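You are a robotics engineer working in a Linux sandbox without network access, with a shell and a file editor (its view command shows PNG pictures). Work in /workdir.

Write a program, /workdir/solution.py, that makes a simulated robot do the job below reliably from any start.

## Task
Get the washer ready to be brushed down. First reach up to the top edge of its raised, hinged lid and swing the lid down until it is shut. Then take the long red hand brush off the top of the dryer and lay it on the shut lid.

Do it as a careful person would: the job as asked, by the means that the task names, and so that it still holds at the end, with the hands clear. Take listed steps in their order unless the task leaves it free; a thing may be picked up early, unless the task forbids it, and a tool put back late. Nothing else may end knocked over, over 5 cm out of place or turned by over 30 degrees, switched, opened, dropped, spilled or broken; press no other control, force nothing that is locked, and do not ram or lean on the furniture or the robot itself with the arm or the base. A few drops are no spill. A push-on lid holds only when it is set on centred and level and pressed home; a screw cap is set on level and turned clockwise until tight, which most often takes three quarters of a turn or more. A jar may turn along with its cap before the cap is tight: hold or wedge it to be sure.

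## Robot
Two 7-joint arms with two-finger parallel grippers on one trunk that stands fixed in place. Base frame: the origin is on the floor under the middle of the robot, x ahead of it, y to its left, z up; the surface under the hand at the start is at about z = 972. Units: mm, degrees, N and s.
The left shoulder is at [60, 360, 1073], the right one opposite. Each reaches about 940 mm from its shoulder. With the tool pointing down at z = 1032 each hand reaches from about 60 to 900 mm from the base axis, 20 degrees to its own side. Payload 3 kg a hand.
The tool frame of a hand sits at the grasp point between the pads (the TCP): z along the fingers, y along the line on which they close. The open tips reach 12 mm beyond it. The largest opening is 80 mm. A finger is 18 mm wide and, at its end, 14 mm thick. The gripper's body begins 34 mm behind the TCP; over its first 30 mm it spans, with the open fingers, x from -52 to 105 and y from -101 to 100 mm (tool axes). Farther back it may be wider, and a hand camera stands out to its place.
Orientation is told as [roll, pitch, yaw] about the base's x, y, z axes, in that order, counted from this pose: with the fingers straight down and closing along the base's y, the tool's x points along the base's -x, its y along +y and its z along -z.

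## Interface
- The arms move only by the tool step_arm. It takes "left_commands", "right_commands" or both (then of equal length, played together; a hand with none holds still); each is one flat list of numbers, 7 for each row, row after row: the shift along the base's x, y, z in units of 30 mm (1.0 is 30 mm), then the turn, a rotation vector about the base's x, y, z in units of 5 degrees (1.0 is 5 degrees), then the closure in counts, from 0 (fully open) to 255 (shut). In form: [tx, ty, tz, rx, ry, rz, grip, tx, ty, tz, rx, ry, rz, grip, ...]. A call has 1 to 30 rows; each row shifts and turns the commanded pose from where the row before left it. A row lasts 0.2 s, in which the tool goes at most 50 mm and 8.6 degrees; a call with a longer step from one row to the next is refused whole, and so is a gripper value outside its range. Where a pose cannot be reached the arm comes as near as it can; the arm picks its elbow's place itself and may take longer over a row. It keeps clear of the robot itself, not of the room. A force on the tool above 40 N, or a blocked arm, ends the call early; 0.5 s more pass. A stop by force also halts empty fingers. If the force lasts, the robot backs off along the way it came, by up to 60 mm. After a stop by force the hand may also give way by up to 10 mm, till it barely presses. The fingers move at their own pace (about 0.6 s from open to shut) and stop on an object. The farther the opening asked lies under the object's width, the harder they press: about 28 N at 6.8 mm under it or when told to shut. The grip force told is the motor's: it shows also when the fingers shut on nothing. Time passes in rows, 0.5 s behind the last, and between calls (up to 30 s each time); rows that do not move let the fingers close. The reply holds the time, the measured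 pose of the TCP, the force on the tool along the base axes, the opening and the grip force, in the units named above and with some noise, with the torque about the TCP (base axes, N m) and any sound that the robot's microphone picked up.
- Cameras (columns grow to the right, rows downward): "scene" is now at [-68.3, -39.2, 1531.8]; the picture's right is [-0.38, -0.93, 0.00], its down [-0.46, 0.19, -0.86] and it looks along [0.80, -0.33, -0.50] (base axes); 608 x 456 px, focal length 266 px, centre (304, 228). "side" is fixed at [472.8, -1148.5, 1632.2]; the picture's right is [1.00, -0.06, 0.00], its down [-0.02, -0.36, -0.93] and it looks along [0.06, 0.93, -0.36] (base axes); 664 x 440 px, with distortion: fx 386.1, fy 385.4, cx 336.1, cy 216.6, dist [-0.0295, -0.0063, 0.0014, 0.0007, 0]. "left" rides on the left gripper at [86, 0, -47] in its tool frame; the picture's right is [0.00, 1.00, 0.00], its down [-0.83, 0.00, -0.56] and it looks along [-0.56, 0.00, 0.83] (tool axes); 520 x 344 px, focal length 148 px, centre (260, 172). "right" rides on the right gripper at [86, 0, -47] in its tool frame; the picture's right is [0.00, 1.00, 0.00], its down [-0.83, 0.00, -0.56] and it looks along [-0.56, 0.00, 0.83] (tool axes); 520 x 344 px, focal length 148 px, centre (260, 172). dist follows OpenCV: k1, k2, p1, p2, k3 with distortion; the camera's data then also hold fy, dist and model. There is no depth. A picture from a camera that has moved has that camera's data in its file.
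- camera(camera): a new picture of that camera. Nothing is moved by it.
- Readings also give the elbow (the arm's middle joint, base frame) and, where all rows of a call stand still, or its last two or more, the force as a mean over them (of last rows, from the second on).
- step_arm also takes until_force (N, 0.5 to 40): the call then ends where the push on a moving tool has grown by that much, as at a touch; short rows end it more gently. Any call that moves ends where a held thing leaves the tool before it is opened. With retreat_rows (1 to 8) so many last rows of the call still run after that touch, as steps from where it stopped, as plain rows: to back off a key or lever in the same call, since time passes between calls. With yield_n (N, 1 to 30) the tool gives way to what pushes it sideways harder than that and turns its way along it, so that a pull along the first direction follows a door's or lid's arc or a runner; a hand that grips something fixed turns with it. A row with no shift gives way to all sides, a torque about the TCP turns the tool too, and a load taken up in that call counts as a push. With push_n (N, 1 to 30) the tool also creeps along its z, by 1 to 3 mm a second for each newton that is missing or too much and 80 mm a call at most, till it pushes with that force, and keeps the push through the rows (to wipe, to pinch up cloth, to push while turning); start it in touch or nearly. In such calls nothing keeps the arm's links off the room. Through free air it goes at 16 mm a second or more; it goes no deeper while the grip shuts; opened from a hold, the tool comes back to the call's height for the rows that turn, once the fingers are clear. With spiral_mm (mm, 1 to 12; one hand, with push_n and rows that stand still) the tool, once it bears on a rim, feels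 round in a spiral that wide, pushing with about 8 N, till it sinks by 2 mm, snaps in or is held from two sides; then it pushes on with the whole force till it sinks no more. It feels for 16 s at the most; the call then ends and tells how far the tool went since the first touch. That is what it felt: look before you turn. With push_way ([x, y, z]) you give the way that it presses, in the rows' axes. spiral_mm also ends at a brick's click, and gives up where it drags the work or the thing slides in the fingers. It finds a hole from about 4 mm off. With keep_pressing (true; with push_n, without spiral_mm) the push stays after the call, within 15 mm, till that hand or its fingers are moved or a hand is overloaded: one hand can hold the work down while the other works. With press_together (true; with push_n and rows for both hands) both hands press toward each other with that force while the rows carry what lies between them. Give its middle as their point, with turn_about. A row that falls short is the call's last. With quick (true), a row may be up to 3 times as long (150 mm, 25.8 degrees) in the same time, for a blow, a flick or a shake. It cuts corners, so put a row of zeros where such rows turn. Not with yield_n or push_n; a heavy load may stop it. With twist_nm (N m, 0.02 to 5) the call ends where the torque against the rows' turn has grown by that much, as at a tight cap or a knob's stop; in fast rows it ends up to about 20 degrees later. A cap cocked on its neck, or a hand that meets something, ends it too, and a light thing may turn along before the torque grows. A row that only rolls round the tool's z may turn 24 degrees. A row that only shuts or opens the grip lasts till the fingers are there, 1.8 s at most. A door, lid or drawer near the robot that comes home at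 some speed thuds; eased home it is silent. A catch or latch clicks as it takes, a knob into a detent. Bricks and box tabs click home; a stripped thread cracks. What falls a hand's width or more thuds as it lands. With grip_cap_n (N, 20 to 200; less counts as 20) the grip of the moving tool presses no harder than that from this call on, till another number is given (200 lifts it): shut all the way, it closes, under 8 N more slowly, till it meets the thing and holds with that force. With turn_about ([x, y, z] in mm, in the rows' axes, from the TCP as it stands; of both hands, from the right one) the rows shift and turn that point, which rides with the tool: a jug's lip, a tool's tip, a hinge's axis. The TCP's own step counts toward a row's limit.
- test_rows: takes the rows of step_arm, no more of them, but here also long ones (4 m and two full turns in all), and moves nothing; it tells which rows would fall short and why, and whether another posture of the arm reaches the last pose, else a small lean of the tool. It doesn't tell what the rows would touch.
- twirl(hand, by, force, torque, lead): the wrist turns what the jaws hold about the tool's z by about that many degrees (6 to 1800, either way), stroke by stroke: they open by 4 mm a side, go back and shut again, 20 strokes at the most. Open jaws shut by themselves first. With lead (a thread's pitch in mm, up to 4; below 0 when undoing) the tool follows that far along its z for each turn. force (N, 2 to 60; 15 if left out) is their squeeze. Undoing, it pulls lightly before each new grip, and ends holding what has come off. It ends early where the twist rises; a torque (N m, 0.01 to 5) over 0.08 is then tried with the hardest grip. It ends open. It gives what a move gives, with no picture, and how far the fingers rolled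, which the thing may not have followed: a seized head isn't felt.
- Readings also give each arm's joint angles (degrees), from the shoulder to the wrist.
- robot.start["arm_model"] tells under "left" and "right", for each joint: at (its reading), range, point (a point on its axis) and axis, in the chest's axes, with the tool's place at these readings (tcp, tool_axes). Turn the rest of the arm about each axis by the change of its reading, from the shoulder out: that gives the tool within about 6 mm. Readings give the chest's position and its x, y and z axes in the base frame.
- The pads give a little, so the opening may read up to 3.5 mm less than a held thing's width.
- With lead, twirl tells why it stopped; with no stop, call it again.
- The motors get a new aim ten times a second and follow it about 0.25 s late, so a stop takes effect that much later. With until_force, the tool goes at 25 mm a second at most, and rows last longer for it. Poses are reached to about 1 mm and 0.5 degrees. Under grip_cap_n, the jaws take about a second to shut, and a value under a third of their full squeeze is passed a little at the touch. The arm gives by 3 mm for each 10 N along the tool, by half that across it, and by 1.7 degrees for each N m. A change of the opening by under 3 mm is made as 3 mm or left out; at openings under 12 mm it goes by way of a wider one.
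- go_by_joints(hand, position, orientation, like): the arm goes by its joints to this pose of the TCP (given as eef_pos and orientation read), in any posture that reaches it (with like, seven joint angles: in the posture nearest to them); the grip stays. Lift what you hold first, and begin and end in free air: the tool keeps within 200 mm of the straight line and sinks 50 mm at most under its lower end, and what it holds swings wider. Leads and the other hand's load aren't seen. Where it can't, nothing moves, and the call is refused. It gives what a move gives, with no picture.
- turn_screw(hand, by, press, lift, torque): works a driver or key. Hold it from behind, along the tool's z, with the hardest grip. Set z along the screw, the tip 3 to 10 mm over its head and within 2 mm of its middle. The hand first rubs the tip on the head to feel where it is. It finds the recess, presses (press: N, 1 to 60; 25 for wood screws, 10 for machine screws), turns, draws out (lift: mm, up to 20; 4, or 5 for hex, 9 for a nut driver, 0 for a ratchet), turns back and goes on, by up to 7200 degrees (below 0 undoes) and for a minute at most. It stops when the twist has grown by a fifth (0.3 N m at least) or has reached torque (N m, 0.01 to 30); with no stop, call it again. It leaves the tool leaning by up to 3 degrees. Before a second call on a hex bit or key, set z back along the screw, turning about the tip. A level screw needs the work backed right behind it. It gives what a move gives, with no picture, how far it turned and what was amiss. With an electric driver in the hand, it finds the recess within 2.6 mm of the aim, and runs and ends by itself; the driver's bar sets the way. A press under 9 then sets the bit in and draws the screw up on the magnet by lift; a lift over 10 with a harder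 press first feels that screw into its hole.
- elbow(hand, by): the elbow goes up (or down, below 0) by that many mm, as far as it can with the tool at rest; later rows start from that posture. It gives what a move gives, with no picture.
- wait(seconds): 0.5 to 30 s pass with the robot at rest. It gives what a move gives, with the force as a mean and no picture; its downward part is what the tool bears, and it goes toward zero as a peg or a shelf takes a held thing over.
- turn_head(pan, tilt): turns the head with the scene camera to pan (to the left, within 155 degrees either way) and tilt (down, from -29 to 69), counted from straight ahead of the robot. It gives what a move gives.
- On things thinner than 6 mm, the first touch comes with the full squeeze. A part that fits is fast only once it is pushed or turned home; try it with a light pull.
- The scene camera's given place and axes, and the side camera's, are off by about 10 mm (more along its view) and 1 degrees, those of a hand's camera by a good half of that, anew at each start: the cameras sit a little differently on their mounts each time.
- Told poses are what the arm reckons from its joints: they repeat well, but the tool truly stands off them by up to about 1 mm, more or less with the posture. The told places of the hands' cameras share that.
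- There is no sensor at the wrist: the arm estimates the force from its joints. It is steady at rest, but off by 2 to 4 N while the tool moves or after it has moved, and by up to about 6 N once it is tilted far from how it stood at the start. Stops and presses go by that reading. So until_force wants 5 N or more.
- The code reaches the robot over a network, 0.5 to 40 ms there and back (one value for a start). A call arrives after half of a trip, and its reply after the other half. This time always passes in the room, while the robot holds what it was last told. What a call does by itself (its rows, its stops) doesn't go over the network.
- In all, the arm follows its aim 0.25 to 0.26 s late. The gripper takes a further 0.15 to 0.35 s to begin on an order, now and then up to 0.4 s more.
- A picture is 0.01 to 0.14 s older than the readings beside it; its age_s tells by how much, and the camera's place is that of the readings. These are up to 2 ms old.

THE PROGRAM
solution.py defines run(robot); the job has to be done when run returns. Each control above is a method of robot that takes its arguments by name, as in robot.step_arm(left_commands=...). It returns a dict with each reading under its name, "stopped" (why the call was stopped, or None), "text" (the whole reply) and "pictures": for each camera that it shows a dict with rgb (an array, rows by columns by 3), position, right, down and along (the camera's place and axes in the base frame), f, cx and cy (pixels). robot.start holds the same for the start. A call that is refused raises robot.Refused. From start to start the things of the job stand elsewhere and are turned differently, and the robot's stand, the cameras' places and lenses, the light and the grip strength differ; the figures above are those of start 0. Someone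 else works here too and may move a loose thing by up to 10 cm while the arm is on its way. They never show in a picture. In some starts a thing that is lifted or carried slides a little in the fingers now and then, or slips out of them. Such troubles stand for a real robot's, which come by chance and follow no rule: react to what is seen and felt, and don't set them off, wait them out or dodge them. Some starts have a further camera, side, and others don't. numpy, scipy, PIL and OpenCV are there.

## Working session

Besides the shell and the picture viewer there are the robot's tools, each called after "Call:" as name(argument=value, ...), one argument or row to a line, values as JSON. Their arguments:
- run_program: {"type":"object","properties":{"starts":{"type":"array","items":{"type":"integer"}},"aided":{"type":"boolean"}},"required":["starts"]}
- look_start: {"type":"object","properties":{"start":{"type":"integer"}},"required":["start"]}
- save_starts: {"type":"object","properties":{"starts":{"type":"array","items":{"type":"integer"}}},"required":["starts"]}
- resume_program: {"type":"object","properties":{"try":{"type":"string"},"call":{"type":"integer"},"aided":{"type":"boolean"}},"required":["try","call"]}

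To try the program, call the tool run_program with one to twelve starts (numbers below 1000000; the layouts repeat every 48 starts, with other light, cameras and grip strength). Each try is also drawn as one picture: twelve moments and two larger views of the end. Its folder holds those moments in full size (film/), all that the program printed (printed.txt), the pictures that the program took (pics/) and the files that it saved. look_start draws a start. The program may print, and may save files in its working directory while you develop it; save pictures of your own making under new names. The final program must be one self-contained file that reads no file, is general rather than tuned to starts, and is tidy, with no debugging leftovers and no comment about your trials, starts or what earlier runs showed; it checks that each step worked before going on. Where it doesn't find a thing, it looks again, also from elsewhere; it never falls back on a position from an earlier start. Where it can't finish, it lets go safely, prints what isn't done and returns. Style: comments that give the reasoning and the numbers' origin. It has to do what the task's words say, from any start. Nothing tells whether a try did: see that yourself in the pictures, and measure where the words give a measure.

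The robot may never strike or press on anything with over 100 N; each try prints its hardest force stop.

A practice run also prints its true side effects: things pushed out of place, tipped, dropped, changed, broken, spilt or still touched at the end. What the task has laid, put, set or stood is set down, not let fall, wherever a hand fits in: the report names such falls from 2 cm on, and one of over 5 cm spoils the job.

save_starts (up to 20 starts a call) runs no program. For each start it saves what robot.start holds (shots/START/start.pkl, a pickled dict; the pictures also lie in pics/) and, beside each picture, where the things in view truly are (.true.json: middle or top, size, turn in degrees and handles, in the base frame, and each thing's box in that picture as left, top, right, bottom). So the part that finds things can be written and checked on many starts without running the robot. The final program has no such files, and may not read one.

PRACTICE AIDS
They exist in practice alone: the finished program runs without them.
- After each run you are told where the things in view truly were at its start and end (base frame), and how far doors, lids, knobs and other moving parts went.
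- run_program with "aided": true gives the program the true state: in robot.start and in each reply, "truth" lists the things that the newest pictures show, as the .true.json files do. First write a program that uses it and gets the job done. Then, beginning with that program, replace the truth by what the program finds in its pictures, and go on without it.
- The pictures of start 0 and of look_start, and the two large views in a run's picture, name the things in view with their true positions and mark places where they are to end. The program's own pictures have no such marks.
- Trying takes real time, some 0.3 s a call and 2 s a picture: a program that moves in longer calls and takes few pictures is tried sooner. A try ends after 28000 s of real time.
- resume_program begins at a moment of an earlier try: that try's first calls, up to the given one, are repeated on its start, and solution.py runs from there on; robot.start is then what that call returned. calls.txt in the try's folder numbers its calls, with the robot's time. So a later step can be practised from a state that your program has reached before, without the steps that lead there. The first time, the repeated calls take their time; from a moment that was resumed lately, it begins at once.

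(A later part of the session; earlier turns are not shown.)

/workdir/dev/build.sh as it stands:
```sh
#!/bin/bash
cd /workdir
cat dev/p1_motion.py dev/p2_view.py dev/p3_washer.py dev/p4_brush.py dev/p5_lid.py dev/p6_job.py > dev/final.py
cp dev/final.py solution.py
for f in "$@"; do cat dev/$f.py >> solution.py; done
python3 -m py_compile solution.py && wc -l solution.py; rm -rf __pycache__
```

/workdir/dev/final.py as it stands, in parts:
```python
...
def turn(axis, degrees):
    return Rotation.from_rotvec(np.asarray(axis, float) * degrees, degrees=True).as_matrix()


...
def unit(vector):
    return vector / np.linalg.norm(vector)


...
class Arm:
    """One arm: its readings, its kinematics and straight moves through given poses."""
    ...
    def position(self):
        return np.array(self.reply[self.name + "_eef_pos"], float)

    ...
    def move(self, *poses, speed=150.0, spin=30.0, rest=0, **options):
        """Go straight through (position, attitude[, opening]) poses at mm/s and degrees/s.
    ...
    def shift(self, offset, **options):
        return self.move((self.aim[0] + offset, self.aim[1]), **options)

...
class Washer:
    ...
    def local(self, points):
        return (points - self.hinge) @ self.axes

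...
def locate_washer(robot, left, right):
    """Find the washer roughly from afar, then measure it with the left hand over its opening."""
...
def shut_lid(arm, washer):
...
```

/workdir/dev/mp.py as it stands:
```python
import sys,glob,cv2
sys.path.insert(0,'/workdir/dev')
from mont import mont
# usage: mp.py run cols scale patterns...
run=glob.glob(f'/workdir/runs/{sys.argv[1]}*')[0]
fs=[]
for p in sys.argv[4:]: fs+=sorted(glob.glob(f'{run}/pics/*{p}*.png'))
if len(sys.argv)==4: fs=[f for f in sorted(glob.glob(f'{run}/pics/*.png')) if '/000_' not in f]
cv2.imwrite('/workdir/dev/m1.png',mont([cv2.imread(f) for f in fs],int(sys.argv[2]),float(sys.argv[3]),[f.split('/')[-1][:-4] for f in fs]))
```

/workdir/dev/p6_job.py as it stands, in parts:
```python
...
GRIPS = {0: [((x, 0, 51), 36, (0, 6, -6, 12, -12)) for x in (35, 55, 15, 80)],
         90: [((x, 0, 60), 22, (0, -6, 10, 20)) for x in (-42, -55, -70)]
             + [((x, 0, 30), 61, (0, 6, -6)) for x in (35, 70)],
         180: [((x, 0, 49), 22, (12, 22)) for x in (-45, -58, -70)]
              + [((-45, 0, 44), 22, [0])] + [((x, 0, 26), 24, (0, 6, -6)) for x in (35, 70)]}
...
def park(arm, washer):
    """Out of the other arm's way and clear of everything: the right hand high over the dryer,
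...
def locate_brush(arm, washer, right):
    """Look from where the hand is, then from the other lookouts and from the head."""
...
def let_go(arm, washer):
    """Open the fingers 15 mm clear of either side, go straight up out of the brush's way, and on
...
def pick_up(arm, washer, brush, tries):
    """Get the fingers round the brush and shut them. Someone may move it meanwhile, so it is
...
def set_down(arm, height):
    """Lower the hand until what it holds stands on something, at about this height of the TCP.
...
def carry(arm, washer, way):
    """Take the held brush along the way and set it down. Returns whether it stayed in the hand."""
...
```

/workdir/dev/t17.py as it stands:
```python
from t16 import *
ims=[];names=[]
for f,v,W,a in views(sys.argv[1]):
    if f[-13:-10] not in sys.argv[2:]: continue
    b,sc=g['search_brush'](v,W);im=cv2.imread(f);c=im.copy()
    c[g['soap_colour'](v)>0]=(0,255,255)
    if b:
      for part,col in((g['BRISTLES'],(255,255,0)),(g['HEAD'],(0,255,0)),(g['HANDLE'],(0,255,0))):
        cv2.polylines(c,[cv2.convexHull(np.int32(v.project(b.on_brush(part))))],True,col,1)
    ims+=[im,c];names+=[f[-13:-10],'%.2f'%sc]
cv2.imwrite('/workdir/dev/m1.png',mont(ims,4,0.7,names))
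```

```bash
cd /workdir; python3 dev/rep.py 024 | cut -c1-900 | grep -v "^  FAILED Type" | head -40
```

```text
start12 ang(92.60, 0.27) swing:T err3 <44.2 click> press_lid:T 
  pre [([-130, -495, 39], -92.0, 0), ([-242, -636, 15], -90.0, 0)] S760,-238,-93:.87 S760,-246,-92:.92 F760,-247,-92:.93 
  dropped [([-316, -670, 18], -43.0, 90), ([-240, -633, 15], -90.0, 0)] S571,-422,-44r-90:.85 S570,-422,-44r-90:.90 F571,-422,-44r-90:.72 carry:T S595,160,-55r-90:.93 S596,162,-54r-90:.92 F593,165,-54r-90:.90 carry:T S692,255,-50r-90:.90 
  laid [([-191, 5, 38], -50.0, 90), ([-237, -630, 15], -89.0, 0)] 
  pre [([-191, 5, 38], -50.0, 90), ([-237, -630, 15], -89.0, 0)] S692,255,-51r-90:.76 
  FAILED GiveUp('the brush lies out of reach') 
  pre [([-191, 5, 38], -50.0, 90), ([-237, -630, 15], -89.0, 0)] S690,255,-51r-90:.75 
  FAILED GiveUp('the brush lies out of reach') 
  pre [([-191, 5, 38], -50.0, 90), ([-237, -630, 15], -89.0, 0)] S691,255,-51r-90:.75 
  FAILED GiveUp('the brush lies out of reach')
start22 ang(92.00, 0.45) swing:T err3 <45.3 click> press_lid:T 
  pre [([-269, -513, 38], -171.0, 0), ([-242, -633, 14], -90.0, 0)] S522,-463,-170:.92 S519,-462,-170:.96 F519,-461,-170:.95 
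  dropped [([-272, -626, 47], -169.0, 88), ([-242, -633, 14], -90.0, 0)] S522,-569,-170r-90:.91 S526,-568,-169r-90:.91 F525,-566,-168r-90:.83 carry:T S589,42,-136r-90:.90 
  laid [([-197, -14, 37], -136.0, 90)] 
  pre [([-197, -14, 37], -136.0, 90), ([-242, -632, 14], -90.0, 0)] S584,42,-136r-90:.76 S588,42,-136r-90:.88 F584,38,-136r-90:.86 !!120.7 the held thing left the tool; the 
  dropped [([-219, -181, 37], -160.0, 90), ([-242, -632, 14], -90.0, 0)] S- S568,-122,-160r-90:.82 S569,-124,-160r-90:.90 F563,-125,-160r-90:.88 !!145.3 the held thing left the tool; the carry:F S580,-93,-160r-90:.91 S579,-92,-160r-90:.90 F573,-92,-160r-90:.88 carry:T S587,46,-156r-90:.89 
  laid [([-199, -11, 37], -156.0, 90)] 
  pre [([-199, -11, 37], -156.0, 90), ([-242, -632, 14], -90.0, 0)] S583,46,-156r-90:.75 S588,47,-156r-90:.89 F583,45,-156r-90:.85 
  dropped [([-170, -686, 29], -134.0, 177), ([-242, -632, 14], -90.0, 0)] S616,-642,-134r180:.74 S630,-630,-133r180:.74 F620,-642,-132r180:.78 S620,-640,-134r180:.87 S630,-631,-132r180:.78 F619,-642,-133r180:.78 carry:T S578,41,-132r180:.73 
  laid [([-206, -5, 49], -132.0, 177)] 
  pre [([-206, -5, 49], -132.0, 177), ([-242, -632, 14], -90.0, 0)] S578,44,-132r180:.83 S589,53,-132r180:.68 F578,40,-132r180:.68 S578,40,-132r180:.76 S589,54,-132r180:.65 F579,41,-132r180:.68 S578,41,-132r180:.76 S588,54,-132r180:.68 F582,44,-132r180:.70 !!279.1 the held thing left the tool; the 
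  dropped [([-206, -3, 49], -133.0, 177), ([-242, -632, 14], -90.0, 0)] S- S577,46,-132r180:.83 S586,52,-132r180:.93 F584,49,-133r180:.90 !!307.7 the held thing left the tool; the carry:F S584,50,-133r180:.90 S586,52,-133r180:.92 F586,49,-132r180:.90 carry:T S586,50,-133r180:.90 
  laid [([-204, -3, 49], -133.0, 177), ([-242, -632, 14], -90.0, 0)]
start24 ang(91.80, 0.38) swing:T err3 <45.2 click> press_lid:T 
  pre [([-359, -489, 37], -119.0, 0), ([-281, -701, 13], -90.0, 0)] S435,-440,-119:.92 S436,-442,-120:.93 F435,-441,-119:.92 
  dropped [([-246, -658, 46], -109.0, 90), ([-281, -701, 13], -90.0, 0)] S561,-611,-110r90:.85 S558,-613,-110r90:.86 F574,-592,-108r90:.78 S565,-601,-109r90:.90 S557,-614,-110r90:.86 F578,-581,-108r90:.78 S565,-602,-109r90:.90 S557,-614,-110r90:.87 F575,-587,-108r90:.77 S565,-602,-109r90:.90 S557,-614,-110r90:.86 F575,-586,-107r90:.77 S564,-602,-109r90:.91 S557,-613,-110r90:.87 F572,-596,-108r90:.75 S563,-605,-110r90:.90 S557,-614,-110r90:.86 F572,-595,-107r90:.75 S564,-604,-110r90:.90 S558,-613,-110r90:.87 F577,-581,-108r90:.78 S565,-601,-109r90:.90 S557,-614,-110r90:.86 F574,-593,-108r90:.78 S565,-602,-109r90:.90 S557,-614,-110r90:.87 F574,-591,-108r90:.78 S565,-602,-109r90:.90 S557,-614,-110r90:.86 F578,-580,-108r90:.78 S565,-601,-109r90:.91 S557,-613,-110r90:.86 F576,-581,-108r90:.78 S565,-602,-109r90:.90 S557,-614,-110r90:.86 F578,-580,-108r90:.78 S565,-602,-109r90:.91 S557,-613,-11
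  FAILED GiveUp('the brush did not come to lie on the lid') 
  pre [([-246, -658, 46], -109.0, 90), ([-281, -701, 13], -90.0, 0)] S577,-651,-110r90:.84 S556,-606,-110r90:.84 S556,-607,-110r90:.84 S558,-613,-110r90:.86 F577,-581,-108r90:.78 S564,-603,-109r90:.90 S557,-613,-110r90:.86 F575,-587,-107r90:.77 S564,-603,-109r90:.90 S558,-613,-110r90:.86 F573,-593,-108r90:.77 
  pre [([-246, -658, 46], -109.0, 90), ([-281, -701, 13], -90.0, 0)] S576,-651,-110r90:.84 S555,-607,-110r90:.84 S555,-607,-110r90:.84 S559,-612,-110r90:.86 F577,-581,-108r90:.79 S565,-603,-109r90:.91 S557,-612,-110r90:.86 F575,-588,-108r90:.77 S564,-604,-109r90:.90 S558,-612,-110r90:.86 F576,-588,-107r90:.77 
  pre [([-246, -658, 46], -109.0, 90), ([-281, -701, 13], -90.0, 0)] S577,-654,-110r90:.84 S555,-607,-110r90:.84 S555,-607,-110r90:.85 S559,-613,-110r90:.86 F577,-582,-108r90:.79 S565,-601,-109r90:.91 S557,-614,-110r90:.86 F575,-586,-108r90:.77 S564,-603,-109r90:.90 S558,-612,-110r90:.86 F575,-588,-108r90:.77 
start27 ang(92.60, 0.38) swing:T err4 <45.0 click> press_lid:T 
  pre [([-301, -499, 39], -174.0, 0), ([-233, -655, 15], -90.0, 0)] S583,-247,-175:.90 S580,-247,-174:.94 F579,-247,-174:.92 
  dropped [([-282, -752, 33], -133.0, 90), ([-233, -655, 15], -90.0, 0)] S597,-494,-134r-90:.78 S598,-495,-134r-90:.81 F606,-483,-133r-90:.77 S599,-491,-133r-90:.85 S598,-494,-134r-90:.81 F600,-489,-133r-90:.77 S600,-491,-134r-90:.84 S598,-494,-134r-90:.81 F600,-490,-133r-90:.80 S597,-493,-133r-90:.84 S598,-495,-134r-90:.81 F599,-492,-133r-90:.80 S600,-493,-134r-90:.85 S599,-495,-134r-90:.82 F599,-497,-134r-90:.79 S613,-502,-145r-90:.76 S613,-503,-145r-90:.80 F609,-505,-145r-90:.76 <168.9 thud> !!168.9 the held thing left the tool; the carry:F S- S- S585,572,-113:.42 S- S648,538,64:.33 S- S622,536,48:.26 
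  FAILED GiveUp('the brush was not found on the machines') 
  pre [([-217, -371, -942], -180.0, 177), ([-164, -603, 15], -157.0, 0)] S- S- S584,572,-113:.42 S- S646,537,62:.32 S- S609,535,40:.26 
  FAILED GiveUp('the brush was not found on the machines') 
  pre [([-217, -371, -942], -180.0, 177), ([-164, -603, 15], -157.0, 0)] S- S- S586,572,-113:.42 S- S643,533,61:.32 S- S620,537,47:.26 
  FAILED GiveUp('the brush was not found on the machines') 
  pre [([-217, -371, -942], -180.0, 177), ([-164, -603, 15], -157.0, 0)] S- S- S586,572,-114:.42 S- S643,533,62:.32 S- S608,532,42:.25 
  FAILED GiveUp('the brush was not found on the machines')
```

View /workdir/runs/024_start27/film.png

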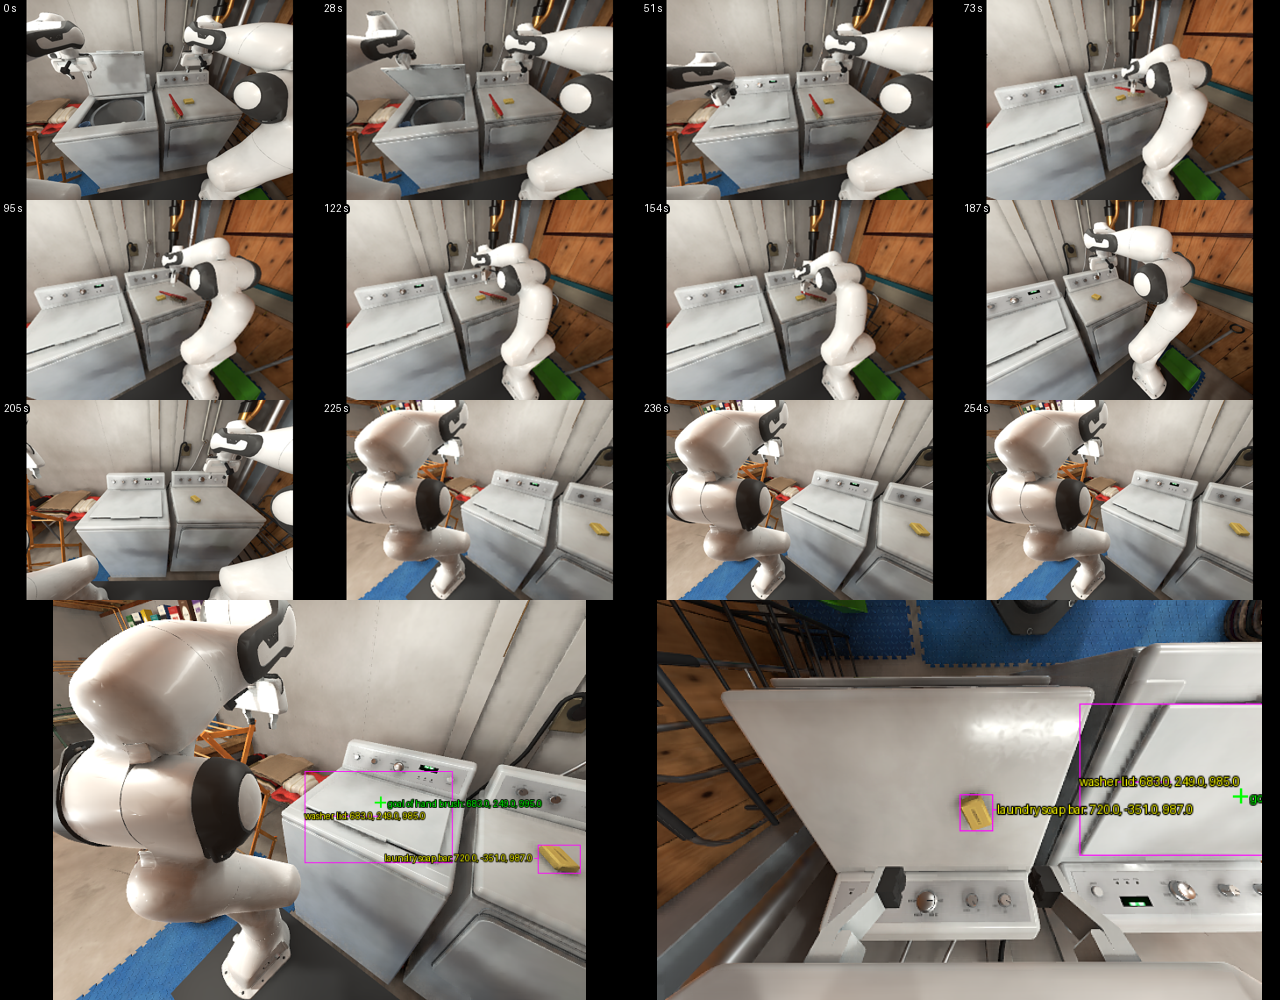

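```bash
cd /workdir; awk '/TRUTH dropped/{f=1} f' runs/024_start27/log.txt | sed -E 's/ q\[[^]]*\]//; s/err\[[^]]*\]//; s/stopped in row/STOP/' | cut -c1-135 | awk '/search_brush -> \(None/{exit} {print}' | tail -52; ls runs/024_start27/pics | grep right.png | tr '\n' ' '
```

```text
  106.9 right move [ 648.1 -483.4 1152.7]  F[1.2, -1.3, 0.4] w80.0  
search_brush -> (B([ 599.6 -490.9  972.2],-133.5,-90) , 0.84) [0.8s]
plan_move -> (([ 574.7 -515.6  990.2], [ 0.  0. 47.], [ 0.  0. 47.], 61, 80.00), (([ 574.7 -515.6 1035.2], [ 0.  0. 47.]), ([ 574.7 -51
  109.8 right swing_to [ 587.1 -505.  1151.6]  F[0.3, -1.7, 2.0] w80.0  
search_brush -> (B([ 598.2 -494.   972.2],-133.7,-90) , 0.81) [0.8s]
plan_move -> (([ 657.1 -474.3  990.2], [ 0. 10. 46.], [ 0. 10. 46.], 22, 52), (([ 657.1 -474.3 1035.2], [ 0. 10. 46.]), ([ 657.1 -474.3
  113.7 right move [ 657.2 -474.8 1035.8]  F[1.7, -0.9, -0.6] w80.0  
fit_brush -> (B([ 599.7 -489.7  972.2],-133.4,-90) , 0.80) [0.1s]
  115.2 right move [ 657.1 -475.  1035.9]  F[1.7, -0.8, -0.5] w52.0  
  117.1 right move [ 656.5 -474.8 1015.9]  F[2.7, -2.3, 0.9] w52.0 STOP 2 (right hand): the force on the tool changed by as much as was
  118.0 right move [ 656.6 -474.8 1025.5]  F[1.8, -0.3, -0.7] w52.0  
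  119.3 right move [ 656.6 -474.8 1025.5]  F[1.8, -0.3, -0.6] w80.0  
  121.6 right move [ 657.  -474.5 1151.5]  F[1.3, -1.2, -0.2] w80.0  
search_brush -> (B([ 597.4 -492.9  972.2],-133.3,-90) , 0.84) [0.7s]
plan_move -> (([ 572.7 -517.7  990.2], [ 0.  0. 47.], [ 0.  0. 47.], 61, 80.00), (([ 572.7 -517.7 1035.2], [ 0.  0. 47.]), ([ 572.7 -51
  124.6 right swing_to [ 583.5 -506.9 1152.6]  F[1.8, -1.3, 1.6] w80.0  
search_brush -> (B([ 598.1 -494.8  972.2],-133.9,-90) , 0.81) [0.8s]
plan_move -> (([ 657.1 -475.2  991. ], [-4.  0. 46.], [-3.  0. 46.], 22, 52), (([ 657.1 -475.2 1036. ], [-4.  0. 46.]), ([ 657.1 -475.2
  127.8 right move [ 657.2 -475.2 1036.4]  F[0.8, -0.1, 1.5] w80.0  
fit_brush -> (B([ 598.6 -492.2  972.2],-132.9,-90) , 0.80) [0.1s]
  129.3 right move [ 657.2 -475.1 1036.4]  F[0.8, -0.2, 1.3] w52.0  
  131.2 right move [ 657.4 -474.9 1017. ]  F[1.0, -1.8, -1.0] w52.0 STOP 2 (right hand): the force on the tool changed by as much as wa
  131.9 right move [ 657.4 -474.8 1027. ]  F[2.6, -2.3, -0.9] w52.0  
  133.2 right move [ 657.4 -474.8 1027. ]  F[2.6, -2.3, -0.8] w80.0  
  135.5 right move [ 657.4 -475.1 1152.2]  F[1.0, -0.8, -0.3] w80.0  
search_brush -> (B([ 599.5 -492.7  972.2],-133.6,-90) , 0.85) [0.9s]
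plan_move -> (([ 574.6 -517.3  990.2], [ 0.  0. 46.], [ 0.  0. 46.], 61, 80.00), (([ 574.6 -517.3 1035.2], [ 0.  0. 46.]), ([ 574.6 -51
  137.6 right swing_to [ 585.9 -507.  1152.5]  F[0.9, -0.9, -0.9] w80.0  
search_brush -> (B([ 599.2 -494.6  972.2],-134.1,-90) , 0.82) [1.2s]
plan_move -> (([ 574.2 -519.   990.2], [ 0.  0. 46.], [ 0.  0. 46.], 61, 80.00), (([ 574.2 -519.  1035.2], [ 0.  0. 46.]), ([ 574.2 -51
  140.6 right move [ 574.  -519.2 1035.7]  F[0.5, -0.5, -0.7] w80.0  
fit_brush -> (B([ 598.6 -497.2  972.2],-134.5,-90) , 0.79) [0.1s]
  143.1 right move [ 574.2 -519.1  990.7]  F[0.8, -1.9, 0.4] w80.0  
  144.5 right move [ 574.2 -519.1  990.4]  F[1.5, -2.1, 0.1] w55.6  
  145.8 right move [ 574.2 -519.   990.4]  F[1.7, -1.8, -0.6] w79.6  
  148.5 right move [ 573.5 -519.  1152.8]  F[1.1, -1.2, -2.1] w79.6  
search_brush -> (B([ 613.4 -502.2  972.2],-145.3,-90) , 0.76) [1.2s]
plan_move -> (([ 687.5 -486.2  990.2], [ 0.  0. 35.], [ 0.  0. 35.], 22, 52), (([ 687.5 -486.2 1035.2], [ 0.  0. 35.]), ([ 687.5 -486.2
  151.0 right swing_to [ 596.6 -513.4 1153.1]  F[-1.2, -1.4, -0.3] w79.6  
search_brush -> (B([ 613.  -502.7  972.2],-145.2,-90) , 0.80) [0.9s]
plan_move -> (([ 687.  -486.5  990.2], [ 0.  0. 35.], [ 0.  0. 35.], 22, 52), (([ 687.  -486.5 1035.2], [ 0.  0. 35.]), ([ 687.  -486.5
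  154.4 right move [ 687.9 -486.2 1035.7]  F[1.8, -0.4, 0.4] w79.6  
fit_brush -> (B([ 609.  -505.3  972.2],-145.3,-90) , 0.76) [0.3s]
  156.1 right move [ 687.6 -486.4 1035.8]  F[1.8, -0.4, 0.7] w51.6  
  158.6 right move [ 687.  -486.4  990.7]  F[0.6, -1.1, -0.4] w51.6  
  160.1 right move [ 686.9 -486.3  990.5]  F[0.8, -0.1, -0.9] w22.0  
  161.2 right move [ 687.3 -486.1 1035.4]  F[0.7, -0.3, -3.6] w22.0  
  168.9 right move [ 666.4  -36.4 1035.9]  F[2.3, -2.3, -0.9] w13.6 STOP 3 (right hand): the held thing left the tool; the commanded po
  170.1 right move [ 666.5  -36.7 1036. ]  F[2.3, -2.3, -1.1] w13.6  
  171.4 right move [ 666.5  -36.7 1036.1]  F[2.4, -2.2, -1.1] w43.2  
  173.7 right move [ 666.6  -36.5 1152.3]  F[1.9, -1.0, -1.3] w79.6  
carry -> False [0.0s]
000_right.png 036_right.png 039_right.png 042_right.png 044_right.png 053_right.png 055_right.png 057_right.png 060_right.png 067_right.png 070_right.png 072_right.png 080_right.png 082_right.png 085_right.png 092_right.png 094_right.png 096_right.png 103_right.png 106_right.png 108_right.png 114_right.png 116_right.png 119_right.png 130_right.png 132_right.png 135_right.png 137_right.png 147_right.png 150_right.png 152_right.png 154_right.png 156_right.png 167_right.png 170_right.png 172_right.png 174_right.png 177_right.png 187_right.png 190_right.png 192_right.png 194_right.png 196_right.png 
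```

```bash
cd /workdir; sed -i 's/    if f\[-13:-10\] not in sys.argv\[2:\]: continue/    if f[-13:-10] not in sys.argv[2:]: g["note_soap"](v,W);continue/' dev/t17.py; python3 dev/t17.py 024_start27 082 085 119 130 132 135
```

```text
(no output)
```

View /workdir/dev/m1.png

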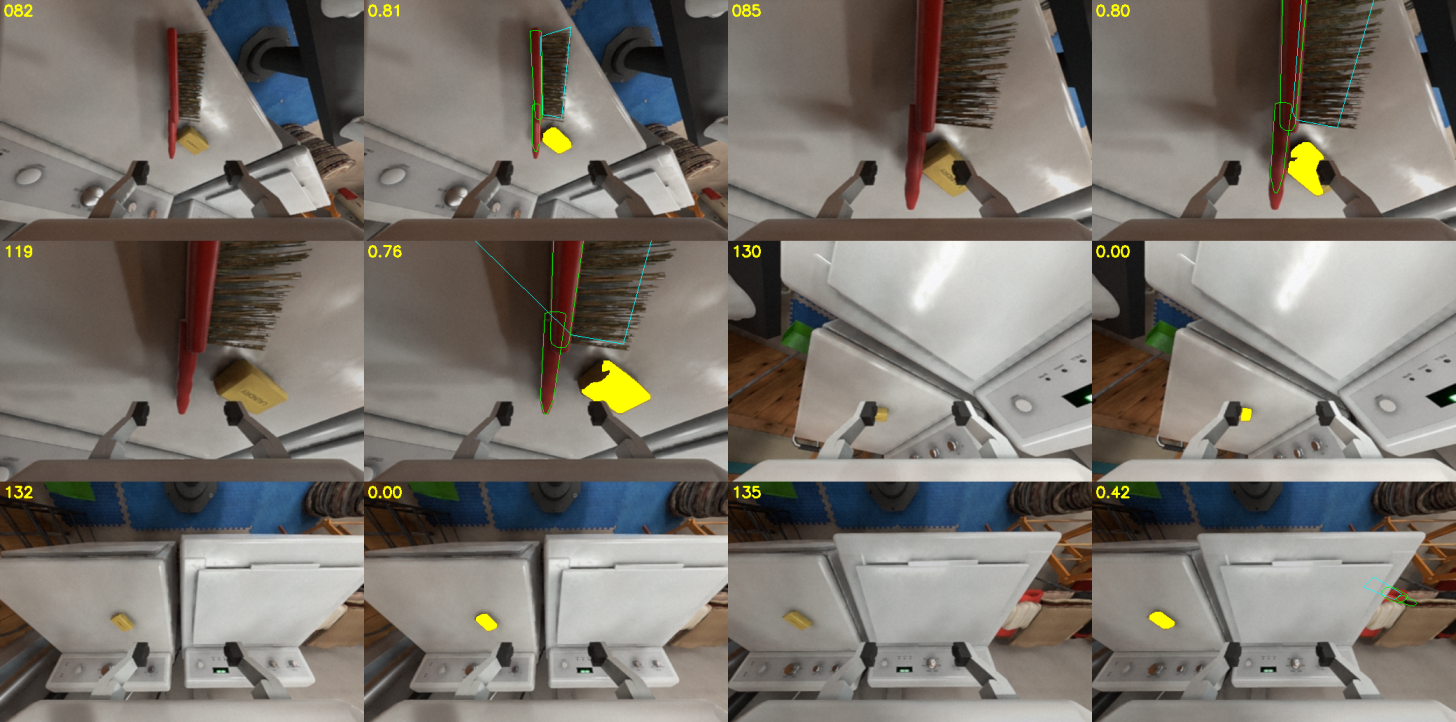

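```bash
cd /workdir; cat > dev/x.py <<'E'

def run(robot):
    left, right = Arm(robot, "left"), Arm(robot, "right")
    washer = locate_washer(robot, left, right);shut_lid(left, washer);park(left, washer)
    def tr():
        T={}
        for cam in ('right','scene'):
            T.update({t['name']:t for t in robot.camera(camera=cam).get('truth',[])})
        t=T['hand brush'];return (washer.local(np.array(t['centre'])).round()+[0,0,12]).astype(int).tolist(),t['yaw'],t['tilt']
    robot.turn_head(pan=0,tilt=35)
    def pick():
        for t in range(4):
            b=locate_brush(right,washer,right);way=pick_up(right,washer,b,0)
            if way: return b,way
            print('  miss w',right.width,end='')
        return b,None
    b,way=pick();carry(right,washer,way)
    G=dict(GRIPS)
    for roll,grips in ((90,[((-42,0,60),22,(0,-6,10)),((-70,0,60),22,(0,-6,10)),((35,0,30),61,(0,6,-6)),((20,0,30),61,(0,6,-6))]),(180,[((-45,0,49),22,(12,22)),((-70,0,49),22,(12,22)),((35,0,26),24,(0,6,-6)),((20,0,28),24,(0,6,-6))])):
        GRIPS.update(G)
        for k in range(4):
            b=locate_brush(right,washer,right)
            if abs(b.roll)==roll: break
            b,way=pick();right.move(way[0],way[-2]);A=way[-2][1];ax=A[:,0]*[1,1,0];ax=unit(ax)*np.sign(ax@b.axes[:,0])
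            right.move((way[-2][0]+(12 if roll==180 else 0)*Z,turn(ax,20 if roll==90 else -32*np.sign(b.roll))@A));let_go(right,washer)
        print('roll',b.roll)
        if abs(b.roll)!=roll: continue
        for gr in grips:
            GRIPS[roll]=[gr];b,way=pick()
            if way is None: print(gr[0],'no grip');continue
            t0=tr();w=right.width;f=right.reply['right_gripper_force'];right.move(way[0],speed=80);t1=tr()
            p,A=way[0];right.move((p-150*Y,A),(p+0*Y,A),(p-150*Y,A),(p,A),speed=120);t2=tr();w2=right.width
            right.move(*way[1:-1],speed=120);ok=set_down(right,way[-1][0][2]);dz=right.position[2]-way[-1][0][2];let_go(right,washer)
            print(gr[0],'w',w,w2,'f',f,'lift',round(way[0][0][2]-way[-1][0][2]),t0,t1,t2,ok,round(dz,1),tr())
E
dev/build.sh dbg x
```

```text
1096 solution.py
```

Call:
run_program(
  starts=[21,24],
  aided=true,
)

```text
start 21: the program ran to its end; ended at 257 s after 178 calls; force stops 0; side effects: none; picture: runs/025_start21/film.png
truly, at the start (base frame, mm): washer lid middle [796.0, 49.0, 1189.0], turned to 92.0 degrees (shut 0.0, open 104.0); hand brush middle [648.0, -435.0, 1011.0], turned 38.0 degrees; washer start button middle [862.0, -190.0, 1056.0], slid to -0.0 (shut 0.0, open 5.0); dryer heat dial middle [904.0, -456.0, 1058.0], turned to 0.0 degrees (shut 0.0, open 120.0)
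truly, at the end (base frame, mm): washer lid middle [583.0, 49.0, 985.0], turned to -0.0 degrees (shut 0.0, open 104.0); hand brush middle [589.0, 54.0, 1022.0], turned 39.0 degrees; washer cycle dial middle [858.0, 55.0, 1058.0], turned to -0.0 degrees (shut 0.0, open 250.0); washer temperature dial middle [858.0, 190.0, 1058.0], turned to 0.0 degrees (shut 0.0, open 120.0); washer load size dial middle [858.0, 295.0, 1058.0], turned to 60.0 degrees (shut 0.0, open 120.0); washer start button middle [862.0, -190.0, 1056.0], slid to -0.0 (shut 0.0, open 5.0)
truly, parts that move: washer lid turns from 0 (shut) to 104 (open) degrees: 92 at the start, -0 to 92 on the way, -0 at the end; washer start button slides from 0 (shut) to 5 (open) mm: -0 at the start, -0 to -0 on the way, -0 at the end; dryer heat dial turns from 0 (shut) to 120 (open) degrees: 0 at the start, 0 to 0 on the way, 0 at the end; dryer wrinkle care dial turns from 0 (shut) to 60 (open) degrees: 0 at the start, 0 to 0 on the way, 0 at the end; dryer timer dial turns from 0 (shut) to 180 (open) degrees: -0 at the start, -0 to -0 on the way, -0 at the end; washer temperature dial turns from 0 (shut) to 120 (open) degrees: 0 at the start, 0 to 0 on the way, 0 at the end; washer load size dial turns from 0 (shut) to 120 (open) degrees: 60 at the start, 60 to 60 on the way, 60 at the end; washer cycle dial turns from 0 (shut) to 250 (open) degrees: -0 at the start, -0 to -0 on the way, -0 at the end
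roll 180
roll 180
(-45, 0, 49) w 21.8 21.8 f 38.1 lift 25 ([-200, 8, 49], 39.0, 177) ([-201, 7, 78], 39.0, 180) ([-200, 7, 77], 39.0, 180) True 0.5 ([-195, 5, 49], 39.0, 177)
(-70, 0, 49) w 21.8 21.8 f 37.6 lift 25 ([-195, 4, 50], 39.0, 177) ([-195, 4, 78], 39.0, 180) ([-195, 4, 79], 39.0, 180) True -0.0 ([-195, 3, 49], 39.0, 177)
(35, 0, 26) w 20.7 20.7 f 22.4 lift 25 ([-195, 3, 49], 39.0, 177) ([-194, 4, 73], 39.0, 179) ([-194, 4, 73], 39.0, 179) True -0.2 ([-197, 2, 49], 39.0, 177)
(20, 0, 28) w 20.7 20.7 f 22.6 lift 25 ([-198, 2, 49], 39.0, 177) ([-197, 1, 73], 39.0, 179) ([-196, 2, 73], 39.0, 179) True 0.1 ([-199, 2, 49], 39.0, 177)

start 24: the program crashed; ended at 298 s after 209 calls; force stops 0; side effects: none; picture: runs/025_start24/film.png
truly, at the start (base frame, mm): washer lid middle [796.0, 49.0, 1189.0], turned to 92.0 degrees (shut 0.0, open 104.0); hand brush middle [438.0, -439.0, 1011.0], turned -119.0 degrees; washer start button middle [862.0, -190.0, 1056.0], slid to -0.0 (shut 0.0, open 5.0); dryer heat dial middle [904.0, -456.0, 1058.0], turned to 0.0 degrees (shut 0.0, open 120.0); laundry soap bar middle [519.0, -650.0, 987.0], turned -90.0 degrees
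truly, at the end (base frame, mm): washer lid middle [583.0, 49.0, 985.0], turned to -0.0 degrees (shut 0.0, open 104.0); hand brush middle [661.0, 22.0, 1022.0], turned -116.0 degrees; washer cycle dial middle [858.0, 55.0, 1058.0], turned to -0.0 degrees (shut 0.0, open 250.0); washer temperature dial middle [858.0, 190.0, 1058.0], turned to 0.0 degrees (shut 0.0, open 120.0); washer start button middle [862.0, -190.0, 1056.0], slid to -0.0 (shut 0.0, open 5.0); washer load size dial middle [858.0, 295.0, 1058.0], turned to 60.0 degrees (shut 0.0, open 120.0)
truly, parts that move: washer lid turns from 0 (shut) to 104 (open) degrees: 92 at the start, -0 to 92 on the way, -0 at the end; washer start button slides from 0 (shut) to 5 (open) mm: -0 at the start, -0 to -0 on the way, -0 at the end; dryer heat dial turns from 0 (shut) to 120 (open) degrees: 0 at the start, 0 to 0 on the way, 0 at the end; washer cycle dial turns from 0 (shut) to 250 (open) degrees: -0 at the start, -0 to -0 on the way, -0 at the end; washer temperature dial turns from 0 (shut) to 120 (open) degrees: 0 at the start, 0 to 0 on the way, 0 at the end; washer load size dial turns from 0 (shut) to 120 (open) degrees: 60 at the start, 60 to 60 on the way, 60 at the end
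roll -90
(-42, 0, 60) w 22.0 22.0 f 39.6 lift 25 ([-194, -13, 36], -126.0, 90) ([-193, -13, 61], -126.0, 90) ([-194, -13, 60], -126.0, 90) True -0.3 ([-193, -7, 36], -126.0, 90)
(-70, 0, 60) w 22.0 22.0 f 32.1 lift 25 ([-190, -10, 36], -123.0, 90) ([-189, -10, 61], -123.0, 90) ([-189, -10, 61], -123.0, 90) True -0.4 ([-191, -6, 36], -123.0, 90)
(35, 0, 30) w 60.5 60.5 f 39.6 lift 25 ([-191, -6, 36], -123.0, 89) ([-192, -6, 60], -123.0, 89) ([-191, -6, 61], -123.0, 89) True 0.2 ([-194, -2, 36], -123.0, 90)
(20, 0, 30) w 60.7 60.7 f 32.8 lift 25 ([-194, -2, 36], -123.0, 89) ([-194, -2, 61], -123.0, 90) ([-193, -2, 61], -123.0, 90) True -0.4 ([-194, -3, 36], -123.0, 90)
roll 180
  miss w 80.1  miss w 80.1  miss w 80.1  miss w 80.1(-45, 0, 49) no grip
  miss w 80.1  miss w 80.1Traceback (most recent call last):
  File "<frozen runpy>", line 203, in _run_module_as_main
  File "<frozen runpy>", line 88, in _run_code
  File "solution.py", line 1091, in run
    GRIPS[roll]=[gr];b,way=pick()
                           ~~~~^^
  File "solution.py", line 1075, in pick
    b=locate_brush(right,washer,right);way=pick_up(right,washer,b,0)
                                           ~~~~~~~^^^^^^^^^^^^^^^^^^
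  File "solution.py", line 920, in pick_up
    raise GiveUp("the brush lies out of reach")
<run_path>.GiveUp: the brush lies out of reach
```

```bash
cd /workdir; python3 dev/rep.py 025 | cut -c1-3000 | tail -1 | rev | cut -c1-900 | rev; awk '$2>154 && $2<171' runs/024_start27/calls.txt; cat > dev/x.py <<'E'

def run(robot):
    R=Arm(robot,'right');R.opening=14
    def tr(tag):
        T={}
        for cam in ('right','scene'):
            T.update({t['name']:t for t in robot.camera(camera=cam).get('truth',[])})
        print(tag,R.position,R.width,[(T[n]['centre'],T[n]['yaw'],T[n]['tilt']) for n in ('hand brush','laundry soap bar') if n in T])
    tr('gripped')
    R.shift(45*Z,speed=80);tr('lifted')
E
dev/build.sh x; grep -n "plan_move" runs/024_start27/log.txt | sed -n '$p' | cut -c1-900
```

```text
96 154.4 s step_arm
97 154.4 s camera
98 156.1 s step_arm
99 158.6 s step_arm
100 160.1 s step_arm
101 161.2 s step_arm
102 167.8 s step_arm
103 168.9 s step_arm
104 170.1 s step_arm
1034 solution.py
115:plan_move -> (([ 687.  -486.5  990.2], [ 0.  0. 35.], [ 0.  0. 35.], 22, 52), (([ 687.  -486.5 1035.2], [ 0.  0. 35.]), ([ 687.  -486.5 1035.2], [ 0.  0. 35.]), ([ 687.  -486.5 1035.2], [  0.   0. -55.]), ([ 659.1  136.3 1035.2], [  0.   0. -55.]), ([ 659.1  136.3 1010.2], [  0.   0. -55.]))) [0.2s]bash: rev: command not found
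bash: rev: command not found
```

Call:
resume_program(
  try="024_start27",
  call=100,
  aided=true,
)

```text
start 27: the program ran to its end; ended at 161 s after 5 calls; force stops 0; side effects: hand brush is still touched; picture: runs/026_start27/film.png
truly, at the start (base frame, mm): washer lid middle [896.0, 249.0, 1189.0], turned to 92.0 degrees (shut 0.0, open 104.0); hand brush middle [583.0, -246.0, 1011.0], turned -174.0 degrees; laundry soap bar middle [650.0, -403.0, 987.0], turned -90.0 degrees
truly, at the end (base frame, mm): washer lid middle [683.0, 249.0, 985.0], turned to -0.0 degrees (shut 0.0, open 104.0); hand brush middle [618.0, -512.0, 1035.0], turned -141.0 degrees; laundry soap bar middle [650.0, -399.0, 987.0], turned -90.0 degrees; dryer timer dial middle [1004.0, -496.0, 1058.0], turned to -0.0 degrees (shut 0.0, open 180.0); dryer wrinkle care dial middle [1004.0, -356.0, 1058.0], turned to 0.0 degrees (shut 0.0, open 60.0); dryer start button middle [1008.0, -661.0, 1056.0], slid to -0.0 (shut 0.0, open 5.0); dryer heat dial middle [1004.0, -256.0, 1058.0], turned to 0.0 degrees (shut 0.0, open 120.0)
truly, parts that move: washer lid turns from 0 (shut) to 104 (open) degrees: 92 at the start, -0 to 92 on the way, -0 at the end; washer load size dial turns from 0 (shut) to 120 (open) degrees: 60 at the start, 60 to 60 on the way, 60 at the end; dryer heat dial turns from 0 (shut) to 120 (open) degrees: 0 at the start, 0 to 0 on the way, 0 at the end; dryer timer dial turns from 0 (shut) to 180 (open) degrees: -0 at the start, -0 to -0 on the way, -0 at the end; dryer wrinkle care dial turns from 0 (shut) to 60 (open) degrees: 0 at the start, 0 to 0 on the way, 0 at the end; dryer start button slides from 0 (shut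) to 5 (open) mm: -0 at the start, -0 to -0 on the way, -0 at the end; dryer door turns from 0 (shut) to 115 (open) degrees: 0 at the start, 0 to 0 on the way, 0 at the end; dryer drum turns from 0 (shut) to 360 (open) degrees: 0 at the start, 0 to 0 on the way, 0 at the end
gripped [ 687.  -486.1  990.3] 22.0 [([618.0, -512.0, 990.0], -141.0, 90), ([650.0, -399.0, 987.0], -90.0, 0)]
lifted [ 687.2 -485.9 1035.5] 22.0 [([618.0, -512.0, 1035.0], -141.0, 90), ([650.0, -399.0, 987.0], -90.0, 0)]
```

```bash
cd /workdir; python3 dev/rep.py 025 | tail -1 | python3 -c "import sys;print(sys.stdin.read()[-800:])"
```

```text
0:.86 S589,46,-130r-90:.86 F588,46,-130r-90:.85 S590,46,-127r-90:.91 S592,47,-127r-90:.87 F592,49,-126r-90:.88 S592,48,-123r-90:.90 S592,48,-123r-90:.86 F593,49,-123r-90:.86 S590,52,-123r-90:.86 S590,52,-123r-90:.86 F590,52,-123r-90:.92 S590,51,-123r-90:.86 S590,51,-124r-90:.86 S590,52,-123r-90:.85 F589,52,-123r-90:.86 S600,40,-117r-90:.89 S600,41,-117r-90:.90 S601,42,-118r-90:.87 F600,43,-117r-90:.87 S599,42,-112r-90:.90 S600,43,-112r-90:.90 S600,43,-113r-90:.87 F599,45,-112r-90:.84 S651,18,-114r180:.75 S651,17,-114r180:.76 S660,33,-113r180:.55 S660,32,-113r180:.55 S658,32,-113r180:.56 F649,16,-114r180:.63 S649,16,-114r180:.66 S603,280,87:.63 S603,283,87:.62 S- S- S652,23,-113r180:.69 S658,32,-114r180:.55 F652,22,-115r180:.75 S658,16,-116r180:.62 S663,30,-117r180:.56 S663,29,-118r180:.57
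```

```bash
cd /workdir; cat > dev/x.py <<'E'

def run(robot):
    R=Arm(robot,'right');R.opening=14
    def tr(tag):
        T={}
        for cam in ('right','scene'):
            T.update({t['name']:t for t in robot.camera(camera=cam).get('truth',[])})
        print(tag,R.position,R.width,[(T[n]['centre'],T[n]['yaw'],T[n]['tilt']) for n in ('hand brush','laundry soap bar') if n in T])
    tr('at')
    if R.position[1]<-400:
        for k in range(6): R.move((R.aim[0],turn(Z,-15)@R.aim[1]),spin=35);tr(k)
        for k in range(5): R.shift(np.array([-5,100,0]),speed=120);tr(k)
E
dev/build.sh x; python3 dev/mp.py 025_start24 4 0.7 $(ls runs/025_start24/pics | grep right.png | tail -13 | head -8 | sed 's/.png//')
```

```text
1036 solution.py
```

Call:
resume_program(
  try="024_start27",
  call=101,
  aided=true,
)

```text
start 27: the program ran to its end; ended at 177 s after 35 calls; force stops 0; side effects: hand brush is still touched; picture: runs/027_start27/film.png
truly, at the start (base frame, mm): washer lid middle [896.0, 249.0, 1189.0], turned to 92.0 degrees (shut 0.0, open 104.0); hand brush middle [583.0, -246.0, 1011.0], turned -174.0 degrees; laundry soap bar middle [650.0, -403.0, 987.0], turned -90.0 degrees
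truly, at the end (base frame, mm): washer lid middle [683.0, 249.0, 985.0], turned to -0.0 degrees (shut 0.0, open 104.0); hand brush middle [636.0, 82.0, 1035.0], turned 129.0 degrees; washer start button middle [962.0, 10.0, 1056.0], slid to -0.0 (shut 0.0, open 5.0); washer cycle dial middle [958.0, 255.0, 1058.0], turned to 0.0 degrees (shut 0.0, open 250.0); laundry soap bar middle [650.0, -399.0, 987.0], turned -90.0 degrees; dryer heat dial middle [1004.0, -256.0, 1058.0], turned to 0.0 degrees (shut 0.0, open 120.0)
truly, parts that move: washer lid turns from 0 (shut) to 104 (open) degrees: 92 at the start, -0 to 92 on the way, -0 at the end; dryer timer dial turns from 0 (shut) to 180 (open) degrees: -0 at the start, -0 to -0 on the way, -0 at the end; dryer wrinkle care dial turns from 0 (shut) to 60 (open) degrees: 0 at the start, 0 to 0 on the way, 0 at the end; dryer start button slides from 0 (shut) to 5 (open) mm: -0 at the start, -0 to -0 on the way, -0 at the end; dryer heat dial turns from 0 (shut) to 120 (open) degrees: 0 at the start, 0 to 0 on the way, 0 at the end; dryer drum turns from 0 (shut) to 360 (open) degrees: 0 at the start, 0 to 0 on the way, 0 at the end; dryer door turns from 0 (shut) to 115 (open) degrees: 0 at the start, 0 to 0 on the way, 0 at the end; washer start button slides from 0 (shut) to 5 (open) mm: -0 at the start, -0 to -0 on the way, -0 at the end
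at [ 687.2 -486.4 1035.4] 22.0 [([618.0, -512.0, 1035.0], -141.0, 90), ([650.0, -399.0, 987.0], -90.0, 0)]
0 [ 687.7 -486.6 1035.9] 22.0 [([614.0, -494.0, 1035.0], -156.0, 90), ([650.0, -399.0, 987.0], -90.0, 0)]
1 [ 687.4 -486.2 1036.2] 22.0 [([615.0, -474.0, 1036.0], -171.0, 90), ([650.0, -399.0, 987.0], -90.0, 0)]
2 [ 687.4 -485.9 1036.2] 22.0 [([620.0, -456.0, 1036.0], 174.0, 90), ([650.0, -399.0, 987.0], -90.0, 0)]
3 [ 687.9 -486.8 1035.5] 22.0 [([631.0, -440.0, 1035.0], 159.0, 90), ([650.0, -399.0, 987.0], -90.0, 0)]
4 [ 687.8 -486.5 1036.1] 22.0 [([644.0, -427.0, 1036.0], 144.0, 90), ([650.0, -399.0, 987.0], -90.0, 0)]
5 [ 688.  -485.9 1035.6] 22.0 [([662.0, -417.0, 1035.0], 129.0, 90), ([650.0, -399.0, 987.0], -90.0, 0)]
0 [ 682.7 -387.1 1035.6] 22.0 [([656.0, -318.0, 1035.0], 129.0, 90), ([650.0, -399.0, 987.0], -90.0, 0)]
1 [ 677.7 -286.5 1036. ] 22.0 [([651.0, -218.0, 1035.0], 129.0, 90), ([650.0, -399.0, 987.0], -90.0, 0)]
2 [ 672.7 -186.6 1035. ] 22.0 [([646.0, -118.0, 1035.0], 129.0, 90), ([650.0, -399.0, 987.0], -90.0, 0)]
3 [ 667.2  -86.  1036.1] 22.0 [([641.0, -17.0, 1036.0], 129.0, 90), ([650.0, -399.0, 987.0], -90.0, 0)]
4 [ 662.4   12.9 1036.1] 22.0 [([636.0, 82.0, 1035.0], 129.0, 90), ([650.0, -399.0, 987.0], -90.0, 0)]
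```

View /workdir/dev/m1.png

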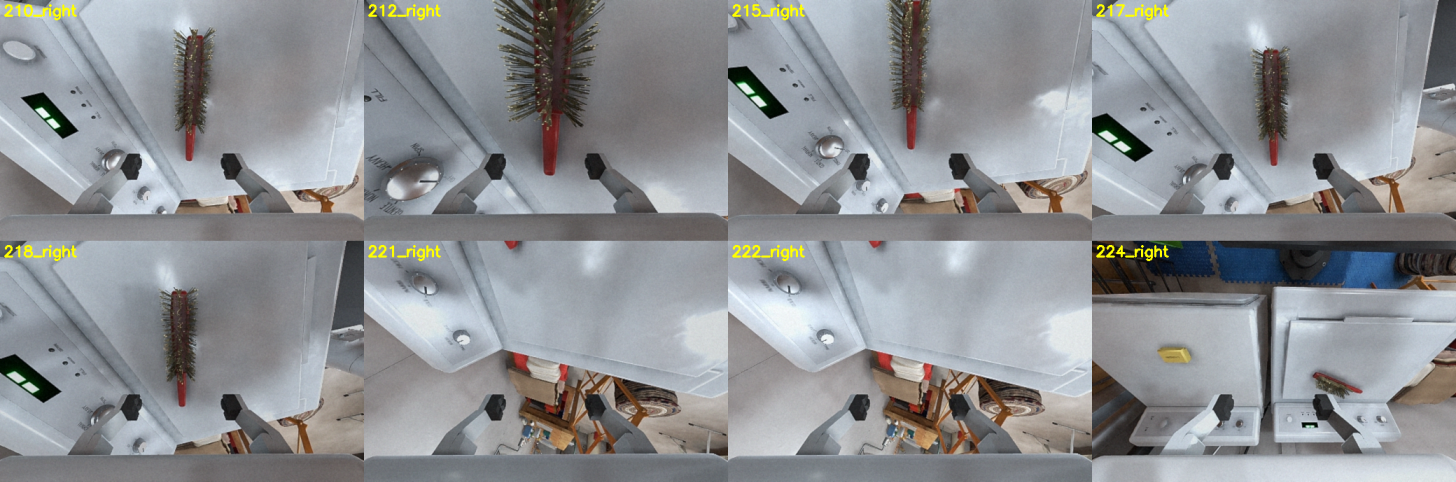

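Call:
resume_program(
  try="024_start27",
  call=102,
  aided=true,
)

```text
start 27: the program ran to its end; ended at 168 s after 2 calls; force stops 0; side effects: hand brush is still touched; picture: runs/028_start27/film.png
truly, at the start (base frame, mm): washer lid middle [896.0, 249.0, 1189.0], turned to 92.0 degrees (shut 0.0, open 104.0); hand brush middle [583.0, -246.0, 1011.0], turned -174.0 degrees; laundry soap bar middle [650.0, -403.0, 987.0], turned -90.0 degrees
truly, at the end (base frame, mm): washer lid middle [683.0, 249.0, 985.0], turned to -0.0 degrees (shut 0.0, open 104.0); hand brush middle [622.0, -87.0, 1010.0], turned 177.0 degrees; laundry soap bar middle [650.0, -399.0, 987.0], turned -90.0 degrees; washer start button middle [962.0, 10.0, 1056.0], slid to -0.0 (shut 0.0, open 5.0); dryer heat dial middle [1004.0, -256.0, 1058.0], turned to 0.0 degrees (shut 0.0, open 120.0); dryer wrinkle care dial middle [1004.0, -356.0, 1058.0], turned to 0.0 degrees (shut 0.0, open 60.0)
truly, parts that move: washer lid turns from 0 (shut) to 104 (open) degrees: 92 at the start, -0 to 92 on the way, -0 at the end; dryer timer dial turns from 0 (shut) to 180 (open) degrees: -0 at the start, -0 to -0 on the way, -0 at the end; dryer wrinkle care dial turns from 0 (shut) to 60 (open) degrees: 0 at the start, 0 to 0 on the way, 0 at the end; dryer start button slides from 0 (shut) to 5 (open) mm: -0 at the start, -0 to -0 on the way, -0 at the end; dryer heat dial turns from 0 (shut) to 120 (open) degrees: 0 at the start, 0 to 0 on the way, 0 at the end; dryer drum turns from 0 (shut) to 360 (open) degrees: 0 at the start, 0 to 0 on the way, 0 at the end; dryer door turns from 0 (shut) to 115 (open) degrees: 0 at the start, 0 to 0 on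 the way, 0 at the end; washer start button slides from 0 (shut) to 5 (open) mm: -0 at the start, -0 to -0 on the way, -0 at the end
at [ 673.  -111.3 1039.2] 44.4 [([622.0, -87.0, 1011.0], 177.0, 82), ([650.0, -399.0, 987.0], -90.0, 0)]
```

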